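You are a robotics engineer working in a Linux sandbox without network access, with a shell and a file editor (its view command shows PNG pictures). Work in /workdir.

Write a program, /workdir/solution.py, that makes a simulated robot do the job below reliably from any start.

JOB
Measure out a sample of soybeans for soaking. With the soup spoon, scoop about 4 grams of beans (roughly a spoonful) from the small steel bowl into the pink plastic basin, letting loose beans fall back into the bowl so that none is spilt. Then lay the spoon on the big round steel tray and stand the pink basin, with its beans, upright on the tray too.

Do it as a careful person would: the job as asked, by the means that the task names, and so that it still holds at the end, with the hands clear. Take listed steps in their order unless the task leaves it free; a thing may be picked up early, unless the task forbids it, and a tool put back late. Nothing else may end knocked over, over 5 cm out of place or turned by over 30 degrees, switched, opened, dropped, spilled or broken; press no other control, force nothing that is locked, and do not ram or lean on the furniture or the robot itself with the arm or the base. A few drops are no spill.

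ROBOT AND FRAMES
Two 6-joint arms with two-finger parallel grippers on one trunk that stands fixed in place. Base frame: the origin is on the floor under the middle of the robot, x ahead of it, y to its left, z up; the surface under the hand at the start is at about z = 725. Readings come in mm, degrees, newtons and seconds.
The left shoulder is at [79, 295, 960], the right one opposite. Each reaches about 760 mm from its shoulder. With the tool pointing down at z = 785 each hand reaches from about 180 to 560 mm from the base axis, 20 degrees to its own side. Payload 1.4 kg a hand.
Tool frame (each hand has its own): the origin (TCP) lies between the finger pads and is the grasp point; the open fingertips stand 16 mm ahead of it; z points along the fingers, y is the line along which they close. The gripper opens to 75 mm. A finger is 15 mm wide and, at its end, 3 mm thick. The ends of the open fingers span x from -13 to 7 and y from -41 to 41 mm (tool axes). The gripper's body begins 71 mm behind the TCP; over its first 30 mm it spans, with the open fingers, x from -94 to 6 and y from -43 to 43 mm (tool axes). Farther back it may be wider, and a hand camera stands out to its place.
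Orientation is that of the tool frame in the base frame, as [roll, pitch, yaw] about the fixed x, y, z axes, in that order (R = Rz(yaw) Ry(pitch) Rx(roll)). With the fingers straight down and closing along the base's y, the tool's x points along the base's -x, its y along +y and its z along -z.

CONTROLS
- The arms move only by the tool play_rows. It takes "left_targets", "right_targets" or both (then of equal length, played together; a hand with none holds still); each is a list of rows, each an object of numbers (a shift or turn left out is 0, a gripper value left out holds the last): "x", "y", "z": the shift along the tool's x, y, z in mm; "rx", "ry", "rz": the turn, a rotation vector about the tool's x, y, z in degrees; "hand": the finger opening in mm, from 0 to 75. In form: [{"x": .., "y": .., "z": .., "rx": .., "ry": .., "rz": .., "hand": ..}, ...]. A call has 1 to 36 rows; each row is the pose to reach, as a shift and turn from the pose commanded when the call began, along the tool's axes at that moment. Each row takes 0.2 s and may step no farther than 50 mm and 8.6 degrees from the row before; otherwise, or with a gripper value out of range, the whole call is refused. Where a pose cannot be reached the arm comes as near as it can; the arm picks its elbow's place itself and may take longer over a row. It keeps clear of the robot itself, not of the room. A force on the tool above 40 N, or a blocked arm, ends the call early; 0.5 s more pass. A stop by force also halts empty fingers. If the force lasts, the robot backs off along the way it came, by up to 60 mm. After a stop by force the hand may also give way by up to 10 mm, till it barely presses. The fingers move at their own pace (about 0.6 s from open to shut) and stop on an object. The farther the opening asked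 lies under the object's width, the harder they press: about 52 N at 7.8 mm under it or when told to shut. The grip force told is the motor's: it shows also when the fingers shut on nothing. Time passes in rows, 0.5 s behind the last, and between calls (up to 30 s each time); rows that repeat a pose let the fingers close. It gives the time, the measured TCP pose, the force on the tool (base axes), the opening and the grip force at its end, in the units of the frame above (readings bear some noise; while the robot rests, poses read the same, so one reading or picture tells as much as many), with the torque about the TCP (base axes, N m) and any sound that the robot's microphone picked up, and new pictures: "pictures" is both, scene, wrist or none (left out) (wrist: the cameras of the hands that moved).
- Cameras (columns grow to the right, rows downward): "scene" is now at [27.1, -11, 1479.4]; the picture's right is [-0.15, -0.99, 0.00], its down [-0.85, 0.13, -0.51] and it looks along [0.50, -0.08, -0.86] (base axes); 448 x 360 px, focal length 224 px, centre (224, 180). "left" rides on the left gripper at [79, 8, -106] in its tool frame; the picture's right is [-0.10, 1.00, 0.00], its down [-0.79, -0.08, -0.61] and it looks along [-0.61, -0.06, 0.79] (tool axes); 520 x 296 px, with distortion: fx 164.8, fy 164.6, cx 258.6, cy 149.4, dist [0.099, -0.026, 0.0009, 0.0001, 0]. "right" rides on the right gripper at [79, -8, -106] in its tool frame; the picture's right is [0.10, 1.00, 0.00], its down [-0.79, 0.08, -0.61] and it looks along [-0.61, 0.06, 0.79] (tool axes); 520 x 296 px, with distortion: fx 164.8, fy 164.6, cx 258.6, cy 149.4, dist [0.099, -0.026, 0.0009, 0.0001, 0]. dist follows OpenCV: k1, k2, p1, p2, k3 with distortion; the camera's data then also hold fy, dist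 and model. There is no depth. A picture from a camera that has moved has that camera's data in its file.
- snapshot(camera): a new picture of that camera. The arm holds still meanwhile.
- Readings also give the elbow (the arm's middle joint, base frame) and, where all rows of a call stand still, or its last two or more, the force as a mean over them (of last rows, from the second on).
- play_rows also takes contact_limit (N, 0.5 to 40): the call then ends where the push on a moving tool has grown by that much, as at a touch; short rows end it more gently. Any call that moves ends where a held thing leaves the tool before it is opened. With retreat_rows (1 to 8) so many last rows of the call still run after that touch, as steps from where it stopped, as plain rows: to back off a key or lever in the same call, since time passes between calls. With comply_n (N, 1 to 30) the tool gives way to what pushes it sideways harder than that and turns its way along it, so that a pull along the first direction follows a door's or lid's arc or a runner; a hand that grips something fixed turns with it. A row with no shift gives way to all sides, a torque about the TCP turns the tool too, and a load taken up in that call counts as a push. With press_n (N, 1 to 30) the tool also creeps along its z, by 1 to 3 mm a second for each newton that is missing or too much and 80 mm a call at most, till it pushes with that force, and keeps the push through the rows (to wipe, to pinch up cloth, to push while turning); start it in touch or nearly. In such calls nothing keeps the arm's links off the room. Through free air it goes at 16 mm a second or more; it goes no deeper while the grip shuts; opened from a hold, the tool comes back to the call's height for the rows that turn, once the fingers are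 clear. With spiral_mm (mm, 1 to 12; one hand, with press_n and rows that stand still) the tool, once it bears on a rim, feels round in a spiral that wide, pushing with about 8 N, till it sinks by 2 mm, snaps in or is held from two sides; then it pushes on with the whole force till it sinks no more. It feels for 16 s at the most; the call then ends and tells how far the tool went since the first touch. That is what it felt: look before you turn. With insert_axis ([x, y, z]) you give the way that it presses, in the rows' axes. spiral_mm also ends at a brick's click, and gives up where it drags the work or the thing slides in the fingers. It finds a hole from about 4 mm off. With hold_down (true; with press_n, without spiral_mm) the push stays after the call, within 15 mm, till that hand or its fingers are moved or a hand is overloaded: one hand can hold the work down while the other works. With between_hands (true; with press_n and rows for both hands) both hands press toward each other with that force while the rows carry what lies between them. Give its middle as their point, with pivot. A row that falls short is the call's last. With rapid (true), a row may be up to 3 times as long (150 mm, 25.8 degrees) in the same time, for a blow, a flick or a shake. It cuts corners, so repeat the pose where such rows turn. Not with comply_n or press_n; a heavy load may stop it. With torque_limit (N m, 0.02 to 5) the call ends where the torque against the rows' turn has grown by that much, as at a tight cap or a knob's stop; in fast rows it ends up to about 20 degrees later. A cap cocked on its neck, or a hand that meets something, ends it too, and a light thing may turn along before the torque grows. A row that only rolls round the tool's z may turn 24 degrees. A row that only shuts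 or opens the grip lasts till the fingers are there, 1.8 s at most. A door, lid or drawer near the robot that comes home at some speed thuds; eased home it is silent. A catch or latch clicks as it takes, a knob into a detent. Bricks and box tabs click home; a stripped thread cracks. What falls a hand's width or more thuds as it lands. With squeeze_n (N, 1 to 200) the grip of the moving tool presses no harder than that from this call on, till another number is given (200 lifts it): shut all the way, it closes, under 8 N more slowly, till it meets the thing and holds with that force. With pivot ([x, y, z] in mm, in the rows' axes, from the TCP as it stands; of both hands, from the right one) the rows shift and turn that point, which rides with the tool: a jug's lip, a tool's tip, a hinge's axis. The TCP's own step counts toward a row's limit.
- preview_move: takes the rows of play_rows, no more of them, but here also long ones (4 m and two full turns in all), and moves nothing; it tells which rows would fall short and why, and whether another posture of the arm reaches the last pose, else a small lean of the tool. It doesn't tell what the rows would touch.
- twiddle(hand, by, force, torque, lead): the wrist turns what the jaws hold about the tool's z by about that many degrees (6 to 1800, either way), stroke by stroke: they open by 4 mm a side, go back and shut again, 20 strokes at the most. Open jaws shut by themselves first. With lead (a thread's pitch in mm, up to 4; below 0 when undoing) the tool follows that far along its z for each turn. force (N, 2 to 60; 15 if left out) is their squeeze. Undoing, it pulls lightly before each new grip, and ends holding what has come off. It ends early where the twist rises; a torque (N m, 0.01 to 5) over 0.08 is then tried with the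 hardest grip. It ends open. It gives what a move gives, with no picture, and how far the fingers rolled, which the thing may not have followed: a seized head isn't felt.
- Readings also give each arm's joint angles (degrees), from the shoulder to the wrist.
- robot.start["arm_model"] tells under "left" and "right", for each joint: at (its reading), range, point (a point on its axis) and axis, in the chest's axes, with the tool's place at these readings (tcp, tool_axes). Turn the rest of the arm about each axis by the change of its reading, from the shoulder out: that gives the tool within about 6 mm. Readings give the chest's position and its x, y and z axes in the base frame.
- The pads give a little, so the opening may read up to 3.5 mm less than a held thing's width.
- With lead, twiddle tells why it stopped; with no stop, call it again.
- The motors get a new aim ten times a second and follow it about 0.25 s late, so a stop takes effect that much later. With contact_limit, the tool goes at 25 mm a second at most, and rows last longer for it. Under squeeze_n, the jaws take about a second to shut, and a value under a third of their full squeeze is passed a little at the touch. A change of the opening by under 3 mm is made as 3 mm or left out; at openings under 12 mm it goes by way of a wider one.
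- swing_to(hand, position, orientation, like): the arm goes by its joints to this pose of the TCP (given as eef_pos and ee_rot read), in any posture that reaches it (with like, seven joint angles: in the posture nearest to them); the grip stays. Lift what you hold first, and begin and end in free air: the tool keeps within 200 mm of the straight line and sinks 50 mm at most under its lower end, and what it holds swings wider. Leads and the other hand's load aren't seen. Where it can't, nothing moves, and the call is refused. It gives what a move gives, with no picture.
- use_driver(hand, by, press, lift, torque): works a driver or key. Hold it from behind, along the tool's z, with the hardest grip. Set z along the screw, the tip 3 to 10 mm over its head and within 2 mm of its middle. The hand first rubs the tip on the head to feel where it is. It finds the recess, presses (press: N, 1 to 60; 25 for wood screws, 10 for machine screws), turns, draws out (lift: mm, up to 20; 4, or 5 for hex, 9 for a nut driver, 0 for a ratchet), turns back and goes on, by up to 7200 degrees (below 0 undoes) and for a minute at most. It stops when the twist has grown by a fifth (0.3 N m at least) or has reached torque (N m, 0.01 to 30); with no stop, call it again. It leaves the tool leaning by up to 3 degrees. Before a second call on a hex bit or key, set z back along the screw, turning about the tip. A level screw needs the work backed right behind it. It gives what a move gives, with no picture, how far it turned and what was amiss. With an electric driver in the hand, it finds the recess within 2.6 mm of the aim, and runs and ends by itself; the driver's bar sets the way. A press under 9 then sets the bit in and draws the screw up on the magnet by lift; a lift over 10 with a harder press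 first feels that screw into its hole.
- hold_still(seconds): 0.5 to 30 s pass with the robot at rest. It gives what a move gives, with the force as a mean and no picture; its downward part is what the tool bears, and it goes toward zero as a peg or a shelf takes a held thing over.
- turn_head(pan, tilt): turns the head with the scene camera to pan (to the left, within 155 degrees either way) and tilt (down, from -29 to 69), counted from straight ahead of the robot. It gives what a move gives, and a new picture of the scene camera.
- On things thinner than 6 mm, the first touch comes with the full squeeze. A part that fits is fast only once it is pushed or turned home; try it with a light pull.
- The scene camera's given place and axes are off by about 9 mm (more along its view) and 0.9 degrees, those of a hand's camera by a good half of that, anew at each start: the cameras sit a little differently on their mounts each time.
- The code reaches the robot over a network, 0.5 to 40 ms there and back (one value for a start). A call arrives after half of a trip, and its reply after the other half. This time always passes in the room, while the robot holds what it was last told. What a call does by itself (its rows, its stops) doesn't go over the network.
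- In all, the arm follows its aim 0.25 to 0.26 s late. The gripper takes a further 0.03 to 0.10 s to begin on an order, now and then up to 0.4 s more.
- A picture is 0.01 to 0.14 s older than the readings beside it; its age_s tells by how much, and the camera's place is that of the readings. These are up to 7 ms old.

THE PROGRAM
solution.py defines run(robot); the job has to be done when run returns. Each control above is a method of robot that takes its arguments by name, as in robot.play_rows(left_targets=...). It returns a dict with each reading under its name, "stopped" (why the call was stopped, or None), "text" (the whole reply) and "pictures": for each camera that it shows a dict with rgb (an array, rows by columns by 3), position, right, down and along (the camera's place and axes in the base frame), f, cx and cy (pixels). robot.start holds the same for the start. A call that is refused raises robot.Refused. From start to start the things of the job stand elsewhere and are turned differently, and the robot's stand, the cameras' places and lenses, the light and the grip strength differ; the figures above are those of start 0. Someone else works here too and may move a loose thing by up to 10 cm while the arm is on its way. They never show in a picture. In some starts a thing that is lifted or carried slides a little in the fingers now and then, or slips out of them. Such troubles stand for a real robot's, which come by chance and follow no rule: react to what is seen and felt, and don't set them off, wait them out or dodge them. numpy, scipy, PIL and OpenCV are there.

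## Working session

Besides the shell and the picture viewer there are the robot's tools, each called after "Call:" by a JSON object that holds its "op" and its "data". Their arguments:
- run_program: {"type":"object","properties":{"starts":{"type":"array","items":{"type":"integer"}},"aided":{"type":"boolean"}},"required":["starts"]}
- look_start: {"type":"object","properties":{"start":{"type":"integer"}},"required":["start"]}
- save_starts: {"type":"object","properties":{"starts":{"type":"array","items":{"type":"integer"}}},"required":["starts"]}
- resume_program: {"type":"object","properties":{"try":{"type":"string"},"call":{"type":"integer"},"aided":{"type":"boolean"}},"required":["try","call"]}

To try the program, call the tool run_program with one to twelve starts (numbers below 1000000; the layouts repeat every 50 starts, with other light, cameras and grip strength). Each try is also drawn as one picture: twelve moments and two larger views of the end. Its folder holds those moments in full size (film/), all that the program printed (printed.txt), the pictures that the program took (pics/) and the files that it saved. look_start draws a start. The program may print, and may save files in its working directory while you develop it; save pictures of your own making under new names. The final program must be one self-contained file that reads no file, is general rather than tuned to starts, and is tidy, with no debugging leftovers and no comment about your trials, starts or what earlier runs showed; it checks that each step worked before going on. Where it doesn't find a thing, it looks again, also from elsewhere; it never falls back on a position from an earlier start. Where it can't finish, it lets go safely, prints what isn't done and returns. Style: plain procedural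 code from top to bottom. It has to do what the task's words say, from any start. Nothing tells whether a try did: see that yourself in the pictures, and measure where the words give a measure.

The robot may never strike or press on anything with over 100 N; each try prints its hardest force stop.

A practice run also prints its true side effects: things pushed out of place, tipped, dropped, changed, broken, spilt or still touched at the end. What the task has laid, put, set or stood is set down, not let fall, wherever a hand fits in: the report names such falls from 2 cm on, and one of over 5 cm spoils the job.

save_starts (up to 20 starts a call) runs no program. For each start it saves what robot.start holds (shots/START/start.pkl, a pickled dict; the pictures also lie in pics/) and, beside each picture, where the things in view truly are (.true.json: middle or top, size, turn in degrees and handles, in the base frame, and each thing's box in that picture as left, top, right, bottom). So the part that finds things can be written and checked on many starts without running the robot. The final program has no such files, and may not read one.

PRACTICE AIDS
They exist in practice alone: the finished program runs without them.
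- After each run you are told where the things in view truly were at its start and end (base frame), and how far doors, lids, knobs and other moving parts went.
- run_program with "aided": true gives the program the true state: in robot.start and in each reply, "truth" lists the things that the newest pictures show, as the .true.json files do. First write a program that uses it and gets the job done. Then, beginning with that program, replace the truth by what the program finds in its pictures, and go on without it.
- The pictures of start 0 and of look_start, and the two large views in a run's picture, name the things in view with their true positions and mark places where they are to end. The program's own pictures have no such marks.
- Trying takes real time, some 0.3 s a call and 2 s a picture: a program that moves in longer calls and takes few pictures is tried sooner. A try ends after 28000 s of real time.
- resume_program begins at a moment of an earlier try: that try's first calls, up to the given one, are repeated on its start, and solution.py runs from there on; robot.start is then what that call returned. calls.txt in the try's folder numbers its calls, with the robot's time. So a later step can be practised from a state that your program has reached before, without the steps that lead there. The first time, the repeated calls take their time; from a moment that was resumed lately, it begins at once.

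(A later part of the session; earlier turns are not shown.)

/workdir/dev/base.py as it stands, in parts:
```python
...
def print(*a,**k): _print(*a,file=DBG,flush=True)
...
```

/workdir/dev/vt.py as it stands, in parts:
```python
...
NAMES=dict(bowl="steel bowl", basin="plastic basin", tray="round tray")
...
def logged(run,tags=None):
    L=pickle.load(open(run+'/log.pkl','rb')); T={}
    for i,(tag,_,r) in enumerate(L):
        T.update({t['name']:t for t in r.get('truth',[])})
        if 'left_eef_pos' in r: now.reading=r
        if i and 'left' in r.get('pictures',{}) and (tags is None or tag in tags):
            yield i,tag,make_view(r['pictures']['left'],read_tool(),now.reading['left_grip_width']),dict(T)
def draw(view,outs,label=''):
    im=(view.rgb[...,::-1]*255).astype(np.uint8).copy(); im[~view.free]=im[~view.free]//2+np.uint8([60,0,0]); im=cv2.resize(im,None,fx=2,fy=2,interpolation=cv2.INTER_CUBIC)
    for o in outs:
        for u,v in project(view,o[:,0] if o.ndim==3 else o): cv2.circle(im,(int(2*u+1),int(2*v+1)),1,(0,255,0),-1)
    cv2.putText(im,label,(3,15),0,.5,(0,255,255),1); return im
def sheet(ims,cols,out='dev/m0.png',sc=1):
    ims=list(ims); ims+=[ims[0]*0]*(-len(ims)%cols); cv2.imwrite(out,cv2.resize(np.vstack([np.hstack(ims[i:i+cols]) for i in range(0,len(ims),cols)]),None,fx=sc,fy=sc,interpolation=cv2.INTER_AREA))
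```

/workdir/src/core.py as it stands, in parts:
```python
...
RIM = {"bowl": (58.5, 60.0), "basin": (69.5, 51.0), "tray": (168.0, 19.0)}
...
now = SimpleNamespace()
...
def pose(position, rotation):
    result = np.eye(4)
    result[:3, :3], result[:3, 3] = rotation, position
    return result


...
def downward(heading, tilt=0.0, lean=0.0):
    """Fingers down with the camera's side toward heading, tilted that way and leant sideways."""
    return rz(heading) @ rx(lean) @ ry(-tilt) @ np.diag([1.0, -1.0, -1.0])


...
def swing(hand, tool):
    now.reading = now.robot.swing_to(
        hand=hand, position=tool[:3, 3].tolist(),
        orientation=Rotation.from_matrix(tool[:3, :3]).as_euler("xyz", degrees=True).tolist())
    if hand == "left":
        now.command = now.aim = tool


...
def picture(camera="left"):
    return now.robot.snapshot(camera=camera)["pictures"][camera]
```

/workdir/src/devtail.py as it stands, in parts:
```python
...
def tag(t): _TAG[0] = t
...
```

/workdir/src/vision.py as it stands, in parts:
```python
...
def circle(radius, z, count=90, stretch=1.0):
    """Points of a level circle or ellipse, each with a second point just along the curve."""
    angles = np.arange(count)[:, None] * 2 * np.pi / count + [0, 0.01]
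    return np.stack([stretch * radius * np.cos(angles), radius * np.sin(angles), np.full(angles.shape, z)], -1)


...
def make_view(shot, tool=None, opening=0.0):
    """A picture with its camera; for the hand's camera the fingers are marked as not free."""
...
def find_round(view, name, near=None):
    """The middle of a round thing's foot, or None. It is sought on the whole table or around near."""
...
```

```bash
cd /workdir && cat dev/t12.py && cat dev/t13.py && cat dev/v1.py && cat dev/tags.py && cat shots/0/pics/000_scene.true.json
```

```text
NAMES = dict(bowl="steel bowl", basin="plastic basin", tray="round tray")
def spoon_at(centre, heading, ahead, z, pitch, lean=0.0):
    rotation = rz(heading) @ rx(lean) @ ry(pitch)
    return pose([centre[0], centre[1], z] + ahead * toward(heading) - rotation @ TIP, rotation)
def look(t):
    tag(t); picture(); T = now.robot.truth
    now.places = {k: np.array(T[n]["centre"]) for k, n in NAMES.items()}
    dbg("   truth", t, T["soup spoon"]); return T["soup spoon"]
def tipping_way(centre, G, z, top, prefer=135):
    for final in range(top, 85, -5):
        way = []
        for pitch in np.linspace(final, 25, 8):
            options = []
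            for turn in range(55, 181, 5):
                for lean in (0, -10, -20):
                    tool = spoon_at(centre, bearing(centre - SHOULDER) + turn, 5, z + max(0, 60 - pitch) * .4, pitch, lean) @ G
                    q = joints_for(tool)
                    if q is not None and room([tool], 11) > 10:
                        options.append((-lean + (np.abs(q - joints_for(way[-1][1])).max() if way else abs(turn - prefer) * .1), tool))
            if not options: break
            way.append((pitch, min(options, key=lambda o: o[0])[1]))
        else: return way[::-1]
def run(robot):
    now.robot, now.reading = robot, robot.start
    swing("right", pose([230, -450, 1000], downward(150)))
    swing("left", pose([330, 250, 950], downward(180)))
    G = pose([-26, 0, 19.5], downward(0, 30))
    lying = lambda s: pose([*s["centre"][:2], TABLE], rz(s["yaw"] - 90))
    s = look("survey")
    for k in range(6):
        P = lying(s); sweep(raised(P @ G, 110), opening=34); glide([raised(P @ G, 18)]); s = look("near")
        if np.linalg.norm(lying(s) - P) > 3: glide([raised(P @ G, 110)]); continue
        try: glide([raised(P @ G, -7)], step=6); set_fingers(0); glide([raised(P @ G, 110)]); s = look("lifted"); break
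        except Interrupted: s = look("dropped")
    kind = {468: 0, 387: 1, 324: 2, 406: 3, 411: 4, 456: 5}[int(flat_distance(robot.start and [t for t in robot.start["truth"] if t["name"] == "steel bowl"][0]["centre"], SHOULDER))]
    PATHS = [[(-22, 770, 50), (-12, 753, 50), (20, 752, 45), (32, 757, 33), (33, 770, 25)],
             [(-22, 770, 55), (-10, 748, 55), (15, 746, 46), (28, 751, 33), (31, 768, 25)],
             [(-22, 770, 60), (-8, 742, 60), (10, 740, 48), (22, 746, 37), (28, 765, 27)]]
    for n in range(5):
        stroke = PATHS[kind % 3] if n < 4 else [(-15, 772, 52), (8, 748, 50), (30, 745, 42), (43, 753, 31), (46, 768, 25)]
        def path(b, h, lean, dz=0): return [spoon_at(b, h, a, z + dz, p, lean) @ G for a, z, p in [(20, 805, 15)] + stroke + [(28, 785, 22)]]
        b = now.places["bowl"]
        lean, h = next((l, bearing(b - SHOULDER) + t) for l in range(0, -40, -5) for t in range(62, 120, 2) if all(joints_for(x) is not None for d in (-12, 12) for e in (-4, 4) for x in path(b + d * toward(bearing(b - SHOULDER)), bearing(b - SHOULDER) + t + e, l)))
        W = path(b, h, lean); sweep(W[0]); s = look("over")
        off = np.array(s["centre"]) - apply(read_tool() @ np.linalg.inv(G), [0, 0, 6.5]); dbg("off", off, now.places["bowl"]); off = off * (np.linalg.norm(off) < 25)
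        b = now.places["bowl"] - off; W = path(b, h, lean, -off[2])
        glide([W[1]]); glide(W[2:], 2.5 if kind < 3 else 8, 1.3 if kind < 3 else 4); glide([W[0]], 10, 5); look("load")
        way = tipping_way(b, G, 785 - off[2], 110); dbg("tip", way[-1][0])
        for p, T in way[2:]: sweep(T, 20, 6)
        set_fingers(0); look(f"tip{int(p)}")
        for p, T in way[::-1][1:-1]: sweep(T, 30, 7)
        sweep(W[0])
    tray = now.places["tray"]
    P = max((pose([*(tray + r * toward(a))[:2], 730], rz(h)) for r in (40, 70) for a in range(0, 360, 30) for h in range(0, 360, 10)),
            key=lambda P: min(room([raised(P @ G, z) for z in (-8, 50, 100)], 30, ("table", "tray")), 140 - flat_distance(apply(P @ G, [-96, 0, -52]), tray)))
    sweep(raised(P @ G, 100)); look("tray"); glide([raised(P @ G, 15)]); glide([raised(P @ G, -6)], 5); set_fingers(30); look("laid"); glide([raised(P @ G, 100)]); look("left")
NAMES = dict(bowl="steel bowl", basin="plastic basin", tray="round tray")
def spoon_at(centre, heading, ahead, z, pitch, lean=0.0):
    rotation = rz(heading) @ rx(lean) @ ry(pitch)
    return pose([centre[0], centre[1], z] + ahead * toward(heading) - rotation @ TIP, rotation)
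def look(t):
    tag(t); picture(); T = now.robot.truth
    now.places = {k: np.array(T[n]["centre"]) for k, n in NAMES.items()}
    dbg("   truth", t, T["soup spoon"]); return T["soup spoon"]
def tipping_way(centre, G, z, top, prefer=135):
    for final in range(top, 85, -5):
        way = []
        for pitch in np.linspace(final, 25, 8):
            options = []
            for turn in range(55, 181, 5):
                for lean in (0, -10, -20):
                    tool = spoon_at(centre, bearing(centre - SHOULDER) + turn, 0, z + max(0, 60 - pitch) * 1.3, pitch, lean) @ G
                    q = joints_for(tool)
                    if q is not None and room([tool], 11) > 10:
                        options.append((-lean + (np.abs(q - joints_for(way[-1][1])).max() if way else abs(turn - prefer) * .1), tool))
            if not options: break
            way.append((pitch, min(options, key=lambda o: o[0])[1]))
        else: return way[::-1]
def run(robot):
    now.robot, now.reading = robot, robot.start; now.places = {}
    now.command = now.aim = read_tool()
    G = pose([-26, 0, 19.5], downward(0, 30))
    glide([raised(now.aim, 70)]); swing("left", now.aim)
    c = SHOULDER + 640 * toward(3)
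    sweep(spoon_at(c, 150, 0, 900, 100) @ G)
    for p in (110, 118, 126, 134, 142, 150):
        T = next(T for z in (900, 950, 1000, 1050, 1100) for h in (170, 150, 135) for T in [spoon_at(c, h, 0, z, p) @ G] if room([T], 11) > 10)
        sweep(T, 20, 4); set_fingers(0); tag(f"tip{p}"); picture()
exec(open('dev/vt.py').read())
t0=time.time()
for s in range(50):
    st,T=shots(s); v=make_view(st['pictures']['scene']); out=[]
    for k,n in NAMES.items():
        c=find_round(v,k); out.append(f"{k} {'--' if c is None else np.round(c[:2]-T[n]['centre'][:2])} {now.debug[0]:.2f} {now.debug[1]:.2f}".ljust(32))
    print(s,*out)
print(time.time()-t0)
import sys,pickle,cv2,numpy as np
# tags.py out scale crop tags runs...   one row per run (wrapped)
out,sc=sys.argv[1],float(sys.argv[2]); c=[int(x) for x in sys.argv[3].split(',')]; tags=sys.argv[4].split(','); cols=int(sys.argv[5]); ims=[]
for run in sys.argv[6:]:
    for i,(tag,_,r) in enumerate(pickle.load(open(run+'/log.pkl','rb'))):
        if tag in tags and 'left' in r.get('pictures',{}):
            im=cv2.resize(r['pictures']['left']['rgb'][c[1]:c[3],c[0]:c[2],::-1],None,fx=sc,fy=sc,interpolation=cv2.INTER_CUBIC if sc>1 else cv2.INTER_AREA)
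            cv2.putText(im,f"{run.split('start')[-1]}/{i} {tag}",(2,im.shape[0]-4),0,0.4,(255,255,0),1); ims.append(im)
while len(ims)%cols: ims.append(ims[0]*0)
cv2.imwrite(out,np.vstack([np.hstack(ims[i:i+cols]) for i in range(0,len(ims),cols)]))
{"time_s": 0.0, "things": [{"name": "soup spoon", "centre": [236.0, 261.0, 731.0], "size": [40.0, 135.0, 13.0], "yaw": 82.0, "tilt": 0, "foot_top_z": [725.0, 738.0], "box": [127, 233, 140, 272]}, {"name": "steel bowl", "centre": [420.0, 50.0, 755.0], "size": [120.0, 120.0, 61.0], "yaw": 90.0, "tilt": 0, "foot_top_z": [725.0, 786.0], "box": [172, 172, 211, 207]}, {"name": "plastic basin", "centre": [557.0, 205.0, 751.0], "size": [140.0, 140.0, 51.0], "yaw": 6.0, "tilt": 0, "foot_top_z": [725.0, 776.0], "box": [127, 146, 169, 181]}, {"name": "round tray", "centre": [360.0, -178.0, 735.0], "size": [340.0, 340.0, 20.0], "yaw": 90.0, "tilt": 0, "foot_top_z": [725.0, 745.0], "box": [211, 164, 308, 249]}]}
```

View /workdir/start0/pics/000_scene.png

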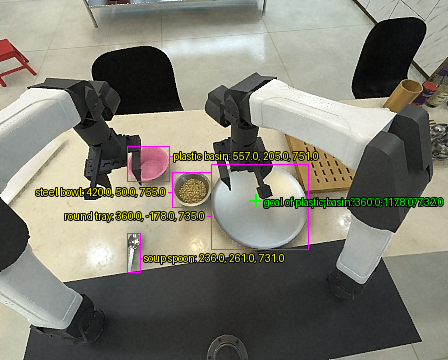

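```bash
cd /workdir && cat > dev/t14.py <<'EOF'
def run(robot):
    now.robot, now.reading = robot, robot.start; now.places = {}
    swing("right", pose([230, -450, 1000], downward(150)))
    swing("left", pose([250, 480, 960], downward(215)))
    tag("park"); picture("scene"); picture()
    swing("left", pose([330, 200, 950], downward(180)))
    tag("survey"); picture()
EOF
cat src/core.py dev/t14.py src/devtail.py > solution.py
python3 dev/tags.py dev/m0.png 1 0,0,520,296 survey,near,lifted,over 3 runs/017_start14 runs/017_start36 ; ls runs/017_start14
```

```text
calls.txt
dbg.txt
film
film.png
log.pkl
pics
printed.txt
solution.py
```

Call:
{"op": "run_program", "data": {"starts": [2,3,5,6,7,8,10,11,12,15,16,17], "aided": true}}

```text
start 2: the program ran to its end; ended at 4 s after 6 calls; force stops 0; side effects: none; picture: runs/020_start2/film.png
truly, at the start (base frame, mm): soup spoon middle [325.0, 180.0, 731.0], turned 107.0 degrees; steel bowl middle [470.0, 100.0, 755.0], turned 90.0 degrees; plastic basin middle [443.0, 355.0, 751.0], turned 41.0 degrees; round tray middle [410.0, -128.0, 735.0], turned 90.0 degrees
truly, at the end (base frame, mm): soup spoon middle [325.0, 180.0, 731.0], turned 107.0 degrees; steel bowl middle [470.0, 100.0, 755.0], turned 90.0 degrees; plastic basin middle [443.0, 355.0, 751.0], turned 41.0 degrees; round tray middle [410.0, -128.0, 735.0], turned 90.0 degrees; tea cup middle [452.0, -569.0, 781.0], turned 90.0 degrees; tea cup middle [458.0, -645.0, 781.0], turned 90.0 degrees; tea cup middle [523.0, -648.0, 781.0], turned 90.0 degrees; tea tray middle [565.0, -500.0, 742.0], turned 87.0 degrees; teapot lid middle [618.0, -616.0, 888.0], turned -120.0 degrees

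start 3: the program ran to its end; ended at 5 s after 6 calls; force stops 0; side effects: none; picture: runs/020_start3/film.png
truly, at the start (base frame, mm): soup spoon middle [304.0, 124.0, 731.0], turned -172.0 degrees; steel bowl middle [500.0, 57.0, 755.0], turned -179.0 degrees; plastic basin middle [578.0, 238.0, 751.0], turned 6.0 degrees; round tray middle [410.0, -228.0, 735.0], turned 90.0 degrees
truly, at the end (base frame, mm): soup spoon middle [304.0, 124.0, 731.0], turned -172.0 degrees; steel bowl middle [500.0, 57.0, 755.0], turned -179.0 degrees; plastic basin middle [578.0, 238.0, 751.0], turned 6.0 degrees; round tray middle [410.0, -228.0, 735.0], turned 90.0 degrees; tea cup middle [451.0, -669.0, 781.0], turned 90.0 degrees; tea cup middle [458.0, -745.0, 781.0], turned 90.0 degrees; tea tray middle [565.0, -600.0, 742.0], turned 87.0 degrees

start 5: the program ran to its end; ended at 4 s after 6 calls; force stops 0; side effects: none; picture: runs/020_start5/film.png
truly, at the start (base frame, mm): soup spoon middle [239.0, 140.0, 731.0], turned 37.0 degrees; steel bowl middle [420.0, 100.0, 755.0], turned 90.0 degrees; plastic basin middle [485.0, 246.0, 751.0], turned -91.0 degrees; round tray middle [360.0, -128.0, 735.0], turned 90.0 degrees
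truly, at the end (base frame, mm): soup spoon middle [239.0, 140.0, 731.0], turned 37.0 degrees; steel bowl middle [420.0, 100.0, 755.0], turned 90.0 degrees; plastic basin middle [485.0, 246.0, 751.0], turned -91.0 degrees; round tray middle [360.0, -128.0, 735.0], turned 90.0 degrees; tea cup middle [402.0, -569.0, 781.0], turned 90.0 degrees; tea cup middle [408.0, -645.0, 781.0], turned 90.0 degrees; tea cup middle [473.0, -648.0, 781.0], turned 90.0 degrees; tea tray middle [515.0, -500.0, 742.0], turned 87.0 degrees; teapot lid middle [568.0, -616.0, 888.0], turned -120.0 degrees; teapot middle [570.0, -613.0, 818.0], turned -120.0 degrees

start 6: the program ran to its end; ended at 5 s after 6 calls; force stops 0; side effects: none; picture: runs/020_start6/film.png
truly, at the start (base frame, mm): soup spoon middle [392.0, 126.0, 731.0], turned -85.0 degrees; steel bowl middle [520.0, 0.0, 755.0], turned 90.0 degrees; plastic basin middle [557.0, 275.0, 751.0], turned 164.0 degrees; round tray middle [460.0, -228.0, 735.0], turned 90.0 degrees
truly, at the end (base frame, mm): soup spoon middle [392.0, 126.0, 731.0], turned -85.0 degrees; steel bowl middle [520.0, 0.0, 755.0], turned 90.0 degrees; plastic basin middle [557.0, 275.0, 751.0], turned 164.0 degrees; round tray middle [460.0, -228.0, 735.0], turned 90.0 degrees; tea cup middle [502.0, -669.0, 781.0], turned 90.0 degrees

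start 7: the program ran to its end; ended at 4 s after 6 calls; force stops 0; side effects: none; picture: runs/020_start7/film.png
truly, at the start (base frame, mm): soup spoon middle [357.0, 237.0, 731.0], turned -142.0 degrees; steel bowl middle [520.0, 100.0, 755.0], turned 90.0 degrees; plastic basin middle [669.0, 233.0, 751.0], turned 4.0 degrees; round tray middle [460.0, -128.0, 735.0], turned 90.0 degrees
truly, at the end (base frame, mm): soup spoon middle [357.0, 237.0, 731.0], turned -142.0 degrees; steel bowl middle [520.0, 100.0, 755.0], turned 90.0 degrees; plastic basin middle [669.0, 233.0, 751.0], turned 4.0 degrees; round tray middle [460.0, -128.0, 735.0], turned 90.0 degrees; tea cup middle [501.0, -569.0, 781.0], turned 90.0 degrees; tea cup middle [508.0, -645.0, 781.0], turned 90.0 degrees; tea cup middle [572.0, -648.0, 781.0], turned 90.0 degrees

start 8: the program ran to its end; ended at 5 s after 6 calls; force stops 0; side effects: none; picture: runs/020_start8/film.png
truly, at the start (base frame, mm): soup spoon middle [234.0, 197.0, 731.0], turned 7.0 degrees; steel bowl middle [508.0, 70.0, 755.0], turned -82.0 degrees; plastic basin middle [562.0, 275.0, 751.0], turned 27.0 degrees; round tray middle [360.0, -178.0, 735.0], turned 90.0 degrees
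truly, at the end (base frame, mm): soup spoon middle [234.0, 197.0, 731.0], turned 7.0 degrees; steel bowl middle [508.0, 70.0, 755.0], turned -82.0 degrees; plastic basin middle [562.0, 275.0, 751.0], turned 27.0 degrees; round tray middle [360.0, -178.0, 735.0], turned 90.0 degrees; tea cup middle [402.0, -619.0, 781.0], turned 90.0 degrees; tea cup middle [408.0, -695.0, 781.0], turned 90.0 degrees; tea tray middle [515.0, -550.0, 742.0], turned 87.0 degrees; tea cup middle [473.0, -698.0, 781.0], turned 90.0 degrees; teapot lid middle [568.0, -666.0, 888.0], turned -120.0 degrees; teapot middle [570.0, -663.0, 818.0], turned -120.0 degrees

start 10: the program ran to its end; ended at 5 s after 6 calls; force stops 0; side effects: none; picture: runs/020_start10/film.png
truly, at the start (base frame, mm): soup spoon middle [448.0, 219.0, 731.0], turned 55.0 degrees; steel bowl middle [520.0, 0.0, 755.0], turned 90.0 degrees; plastic basin middle [629.0, 197.0, 751.0], turned -137.0 degrees; round tray middle [460.0, -228.0, 735.0], turned 90.0 degrees
truly, at the end (base frame, mm): soup spoon middle [448.0, 219.0, 731.0], turned 55.0 degrees; steel bowl middle [520.0, 0.0, 755.0], turned 90.0 degrees; plastic basin middle [629.0, 197.0, 751.0], turned -137.0 degrees; round tray middle [460.0, -228.0, 735.0], turned 90.0 degrees; tea cup middle [501.0, -669.0, 781.0], turned 90.0 degrees

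start 11: the program ran to its end; ended at 4 s after 6 calls; force stops 0; side effects: none; picture: runs/020_start11/film.png
truly, at the start (base frame, mm): soup spoon middle [364.0, 95.0, 731.0], turned -65.0 degrees; steel bowl middle [520.0, 79.0, 755.0], turned -85.0 degrees; plastic basin middle [604.0, 297.0, 751.0], turned 12.0 degrees; round tray middle [460.0, -178.0, 735.0], turned 90.0 degrees
truly, at the end (base frame, mm): soup spoon middle [364.0, 95.0, 731.0], turned -65.0 degrees; steel bowl middle [520.0, 79.0, 755.0], turned -85.0 degrees; plastic basin middle [604.0, 297.0, 751.0], turned 12.0 degrees; round tray middle [460.0, -178.0, 735.0], turned 90.0 degrees; tea cup middle [501.0, -619.0, 781.0], turned 90.0 degrees; tea cup middle [508.0, -695.0, 781.0], turned 90.0 degrees

start 12: the program ran to its end; ended at 4 s after 6 calls; force stops 0; side effects: none; picture: runs/020_start12/film.png
truly, at the start (base frame, mm): soup spoon middle [255.0, 290.0, 731.0], turned 118.0 degrees; steel bowl middle [470.0, 100.0, 755.0], turned 90.0 degrees; plastic basin middle [504.0, 378.0, 751.0], turned 64.0 degrees; round tray middle [410.0, -128.0, 735.0], turned 90.0 degrees
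truly, at the end (base frame, mm): soup spoon middle [255.0, 290.0, 731.0], turned 118.0 degrees; steel bowl middle [470.0, 100.0, 755.0], turned 90.0 degrees; plastic basin middle [504.0, 378.0, 751.0], turned 64.0 degrees; round tray middle [410.0, -128.0, 735.0], turned 90.0 degrees; tea cup middle [452.0, -569.0, 781.0], turned 90.0 degrees; tea cup middle [458.0, -645.0, 781.0], turned 90.0 degrees; tea cup middle [523.0, -648.0, 781.0], turned 90.0 degrees; tea tray middle [565.0, -500.0, 742.0], turned 87.0 degrees; teapot lid middle [618.0, -616.0, 888.0], turned -120.0 degrees

start 15: the program ran to its end; ended at 4 s after 6 calls; force stops 0; side effects: none; picture: runs/020_start15/film.png
truly, at the start (base frame, mm): soup spoon middle [350.0, 280.0, 731.0], turned 125.0 degrees; steel bowl middle [520.0, 50.0, 755.0], turned 90.0 degrees; plastic basin middle [693.0, 205.0, 751.0], turned 59.0 degrees; round tray middle [460.0, -178.0, 735.0], turned 90.0 degrees
truly, at the end (base frame, mm): soup spoon middle [350.0, 280.0, 731.0], turned 125.0 degrees; steel bowl middle [520.0, 50.0, 755.0], turned 90.0 degrees; plastic basin middle [693.0, 205.0, 751.0], turned 59.0 degrees; round tray middle [460.0, -178.0, 735.0], turned 90.0 degrees; tea cup middle [501.0, -619.0, 781.0], turned 90.0 degrees; tea cup middle [508.0, -695.0, 781.0], turned 90.0 degrees

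start 16: the program ran to its end; ended at 5 s after 6 calls; force stops 0; side effects: none; picture: runs/020_start16/film.png
truly, at the start (base frame, mm): soup spoon middle [363.0, 106.0, 731.0], turned 17.0 degrees; steel bowl middle [570.0, 91.0, 755.0], turned 6.0 degrees; plastic basin middle [579.0, 267.0, 751.0], turned 177.0 degrees; round tray middle [460.0, -178.0, 735.0], turned 90.0 degrees
truly, at the end (base frame, mm): soup spoon middle [363.0, 106.0, 731.0], turned 17.0 degrees; steel bowl middle [570.0, 91.0, 755.0], turned 6.0 degrees; plastic basin middle [579.0, 267.0, 751.0], turned 177.0 degrees; round tray middle [460.0, -178.0, 735.0], turned 90.0 degrees; tea cup middle [501.0, -619.0, 781.0], turned 90.0 degrees; tea cup middle [508.0, -695.0, 781.0], turned 90.0 degrees

start 17: the program ran to its end; ended at 5 s after 6 calls; force stops 0; side effects: none; picture: runs/020_start17/film.png
truly, at the start (base frame, mm): soup spoon middle [331.0, 104.0, 731.0], turned -32.0 degrees; steel bowl middle [470.0, 50.0, 755.0], turned 90.0 degrees; plastic basin middle [554.0, 290.0, 751.0], turned 30.0 degrees; round tray middle [410.0, -178.0, 735.0], turned 90.0 degrees
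truly, at the end (base frame, mm): soup spoon middle [331.0, 104.0, 731.0], turned -32.0 degrees; steel bowl middle [470.0, 50.0, 755.0], turned 90.0 degrees; plastic basin middle [554.0, 290.0, 751.0], turned 30.0 degrees; round tray middle [410.0, -178.0, 735.0], turned 90.0 degrees; tea cup middle [451.0, -619.0, 781.0], turned 90.0 degrees; tea cup middle [458.0, -695.0, 781.0], turned 90.0 degrees; tea tray middle [565.0, -550.0, 742.0], turned 87.0 degrees; tea cup middle [522.0, -698.0, 781.0], turned 90.0 degrees
```

```bash
cd /workdir && cat > dev/v2.py <<'EOF'
exec(open('dev/vt.py').read())
ims=[];w=[]
for run in sorted(glob.glob('runs/020_*')):
    L=pickle.load(open(run+'/log.pkl','rb'))
    for tag,_,r in L[1:]:
        if 'scene' in r.get('pictures',{}): ims.append(r['pictures']['scene']['rgb'][90:300,50:370,::-1].copy())
        if 'left' in r.get('pictures',{}) and tag=='survey': w.append(r['pictures']['left']['rgb'][...,::-1].copy())
sheet(ims,4,'dev/m1.png',1.3); sheet(w,3,'dev/m2.png',1)
EOF
python3 dev/v2.py
```

```text
(no output)
```

View /workdir/dev/m1.png

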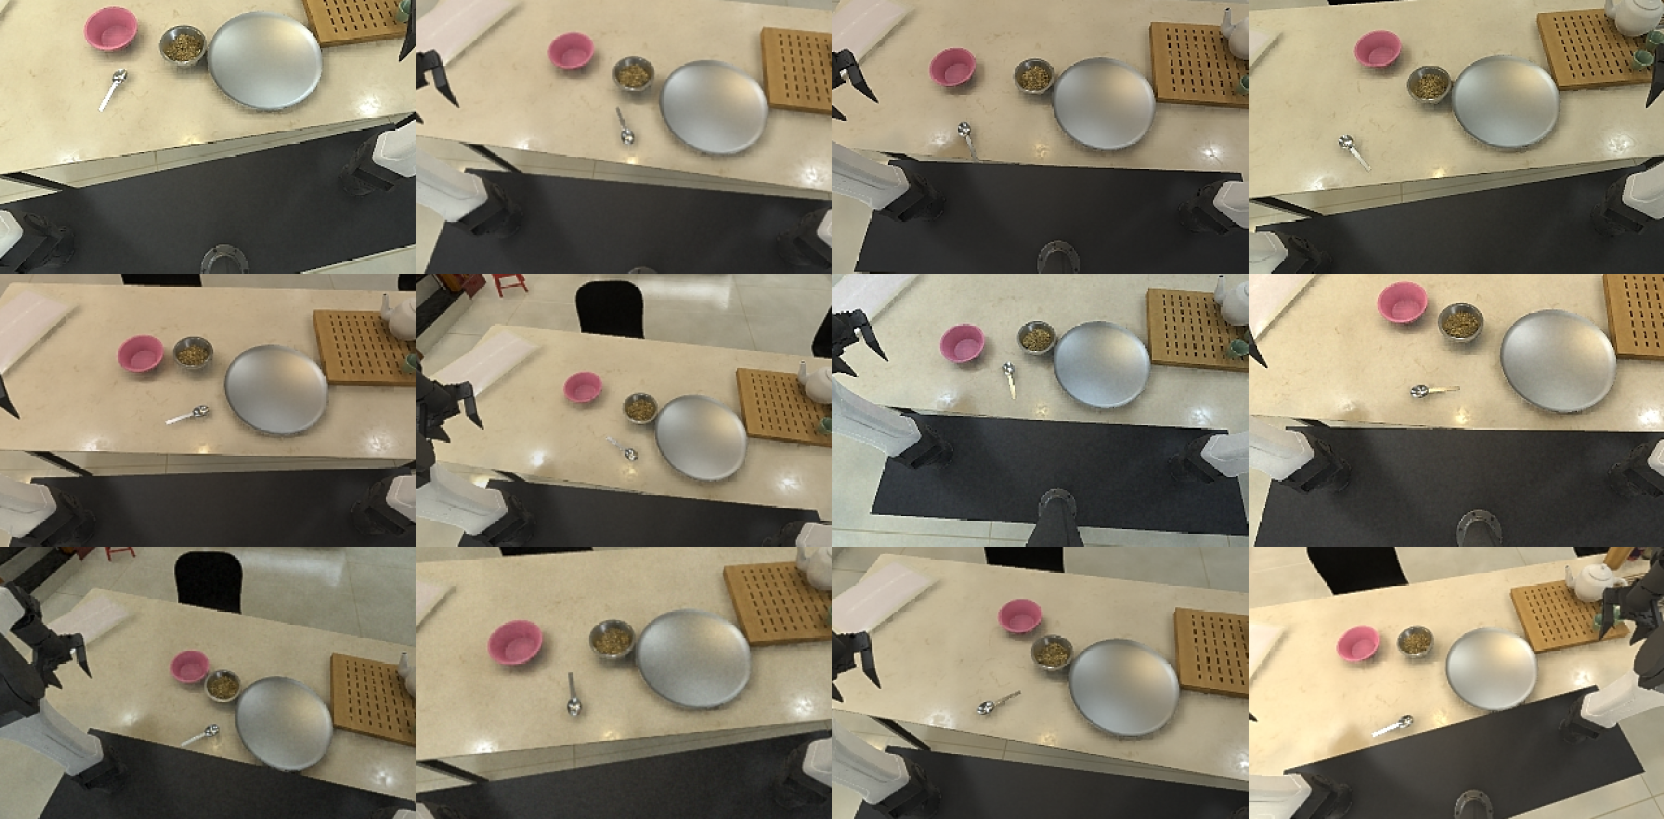

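View /workdir/dev/m2.png

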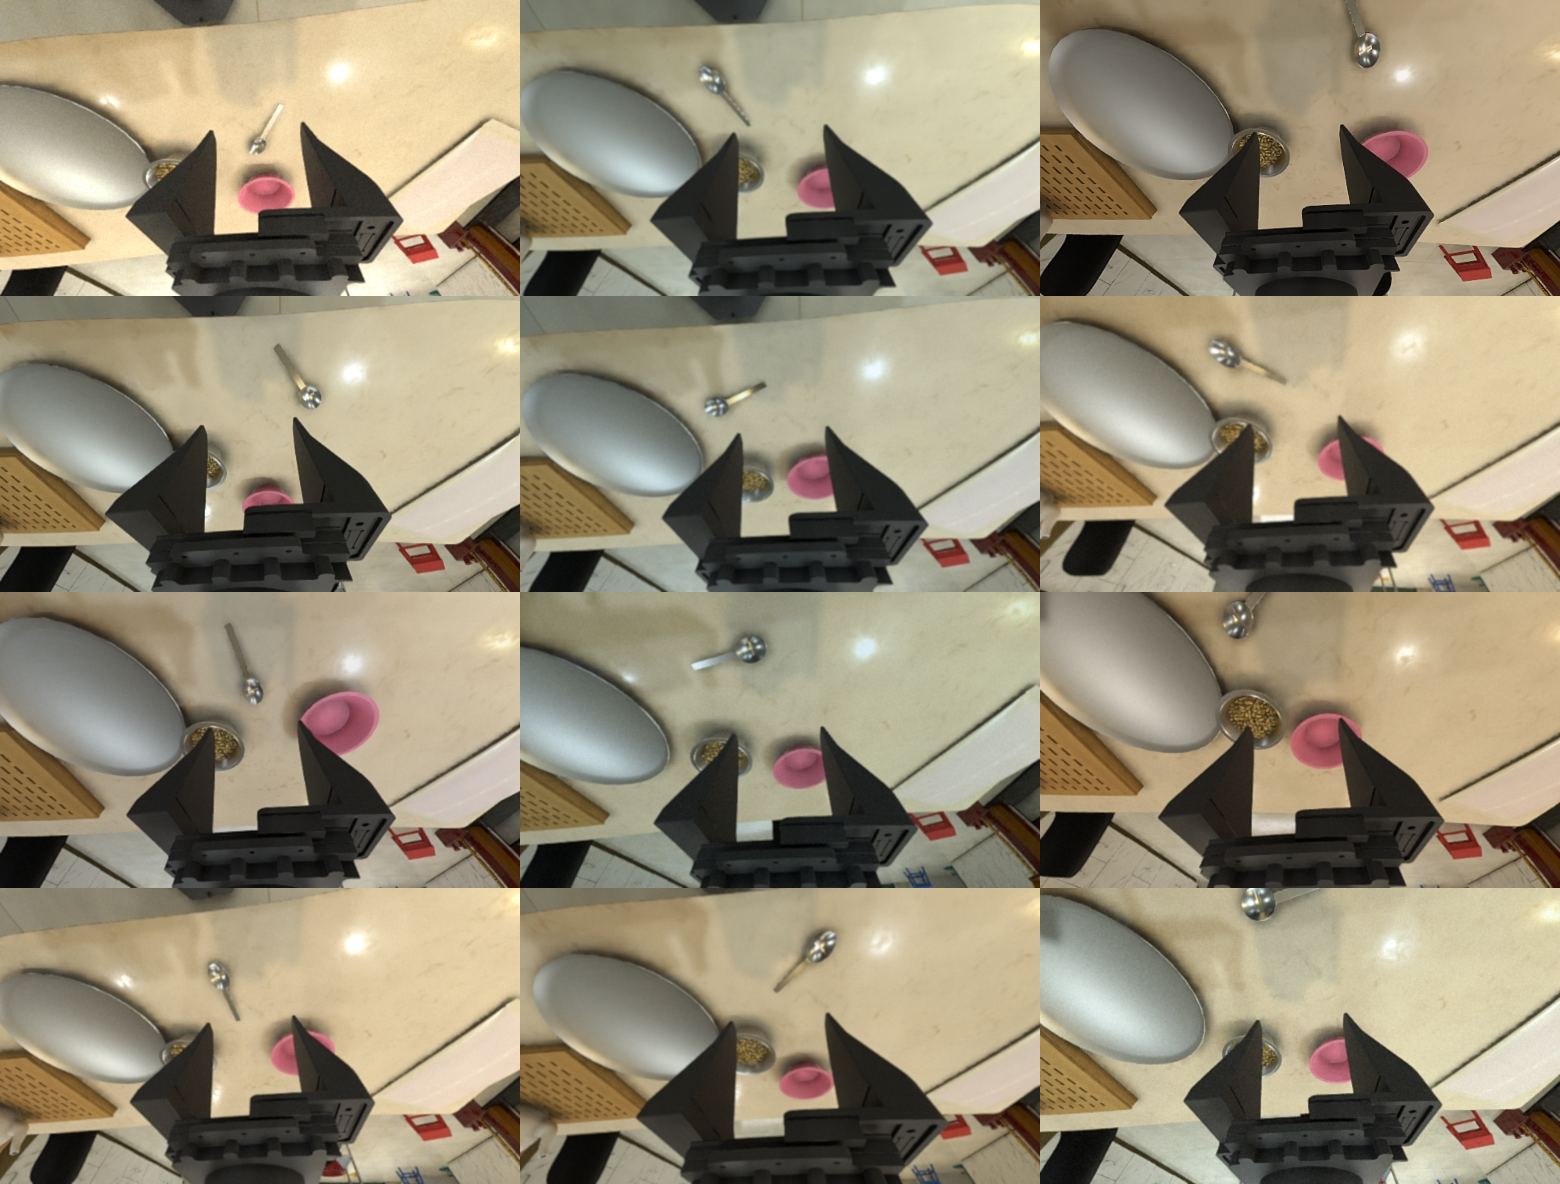

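View /workdir/dev/m0.png

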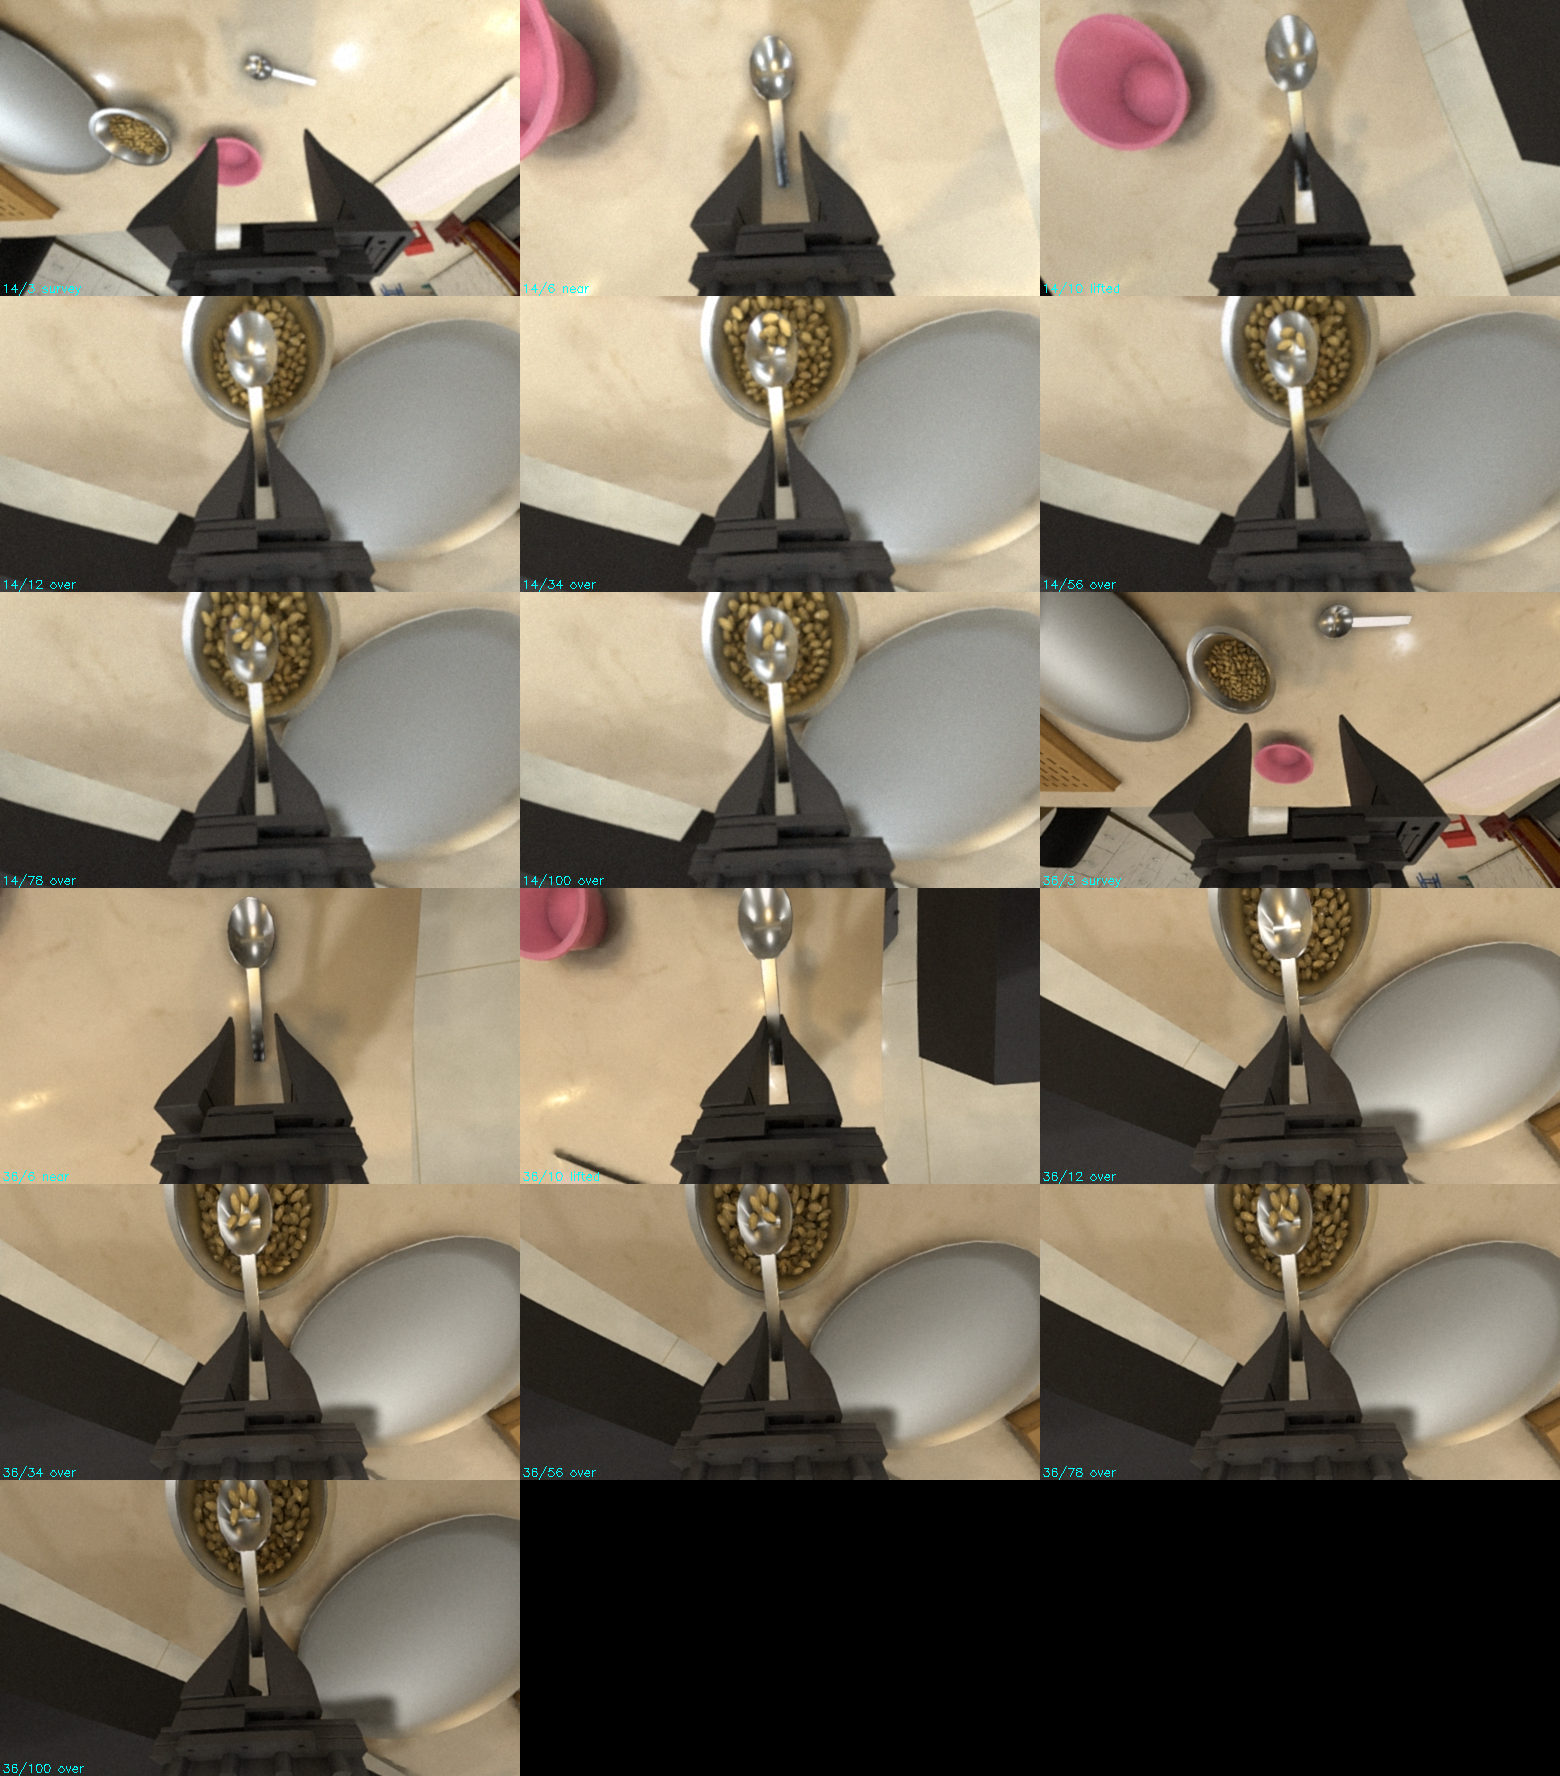

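```bash
cd /workdir && cat > dev/v3.py <<'EOF'
exec(open('dev/vt.py').read())
t0=time.time()
for run in sorted(glob.glob('runs/020_*')):
    L=pickle.load(open(run+'/log.pkl','rb')); T={}
    for _,_,r in L: T.update({t['name']:t for t in r.get('truth',[])})
    v=make_view([r for _,_,r in L[1:] if 'scene' in r.get('pictures',{})][0]['pictures']['scene']); out=[]
    for k,n in NAMES.items():
        c=find_round(v,k); out.append(f"{k} {'--' if c is None else np.round(c[:2]-T[n]['centre'][:2])} {now.debug[0]:.2f} {now.debug[1]:.2f}".ljust(32))
    print(run[-7:],*out)
print(time.time()-t0)
ims=[]
for run in ['runs/017_start14','runs/017_start36','runs/017_start26','runs/017_start44','runs/015_start19','runs/015_start24']:
    seen=set()
    for i,tag,v,T in logged(run):
        if tag in seen or tag not in ('over','pile','tray'): continue
        seen.add(tag); k=dict(over='bowl',pile='basin',tray='tray')[tag]; tr=np.array(T[NAMES[k]]['centre'])
        c=find_round(v,k,tr+[30,-20,0]); print(run[-7:],tag,None if c is None else c-[tr[0],tr[1],725],np.round(now.debug,2).tolist())
        ims.append(draw(v,[] if c is None else [circle(*RIM[k])+c],tag))
sheet(ims[:9],3,'dev/m0.png',0.55)
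EOF
python3 dev/v3.py
```

```text
start10 bowl [ 2. 15.] 0.32 0.69         basin [-0. 18.] 0.42 0.83        tray [-2.  9.] 0.38 0.82        
start11 bowl [13. -1.] 0.37 0.77         basin [8. 1.] 0.43 0.85          tray [ 8. -5.] 0.36 0.83        
start12 bowl [15.  4.] 0.35 0.76         basin [10.  4.] 0.43 0.84        tray [14. -5.] 0.20 0.84        
start15 bowl [-7.  2.] 0.39 0.79         basin [-21.  -1.] 0.45 0.87      tray [-10.   6.] 0.26 0.71      
start16 bowl [12. 17.] 0.34 0.76         basin [ 2. 19.] 0.42 0.84        tray [10. 13.] 0.31 0.83        
start17 bowl [7. 3.] 0.39 0.81           basin [7. 4.] 0.42 0.85          tray [1. 3.] 0.30 0.80          
_start2 bowl [8. 3.] 0.35 0.78           basin [ 1. -0.] 0.42 0.83        tray [3. 1.] 0.38 0.77          
_start3 bowl [ 23. -11.] 0.31 0.67       basin [19. -7.] 0.39 0.79        tray [ 18. -15.] 0.34 0.78      
_start5 bowl [-3.  6.] 0.38 0.77         basin [-10.   5.] 0.41 0.81      tray [-10.   9.] 0.15 0.72      
_start6 bowl [1. 7.] 0.36 0.73           basin [-10.   2.] 0.41 0.80      tray [-1. 10.] 0.29 0.68        
_start7 bowl [ -5. -14.] 0.38 0.79       basin [-18. -21.] 0.47 0.88      tray [-19. -15.] 0.28 0.70      
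_start8 bowl [-5.  9.] 0.38 0.80         basin [-16.   6.] 0.47 0.88      tray [-5. 12.] 0.16 0.85        
2.930109977722168
start14 over [-5.2 -6.2  2.6] [0.2199999988079071, 0.6800000071525574, 0.6600000262260437]
start14 tray None [0.009999999776482582, 0.11999999731779099, 0.6000000238418579]
start36 over [-2.2 11.5 -0.6] [0.1599999964237213, 0.41999998688697815, 0.6600000262260437]
start36 tray None [0.009999999776482582, 0.15000000596046448, 0.6399999856948853]
start26 over [ 0.5 -4.2  7.3] [0.20999999344348907, 0.6000000238418579, 0.6600000262260437]
start26 tray None [0.019999999552965164, 0.7400000095367432, 0.5699999928474426]
start44 over [ 6.6 -1.7  0.8] [0.20999999344348907, 0.6600000262260437, 0.6600000262260437]
start44 tray None [0.009999999776482582, 0.6700000166893005, 0.6200000047683716]
start19 over [-0.8 -2.6  1.9] [0.2199999988079071, 0.6499999761581421, 0.7400000095367432]
start19 pile [-7.3 -4.8  4.1] [0.28999999165534973, 0.800000011920929, 0.699999988079071]
start24 over [-9.8 -4.7 -1.3] [0.20999999344348907, 0.6000000238418579, 0.7400000095367432]
start24 pile [-18.4   0.   13.7] [0.2199999988079071, 0.6600000262260437, 0.6800000071525574]
```

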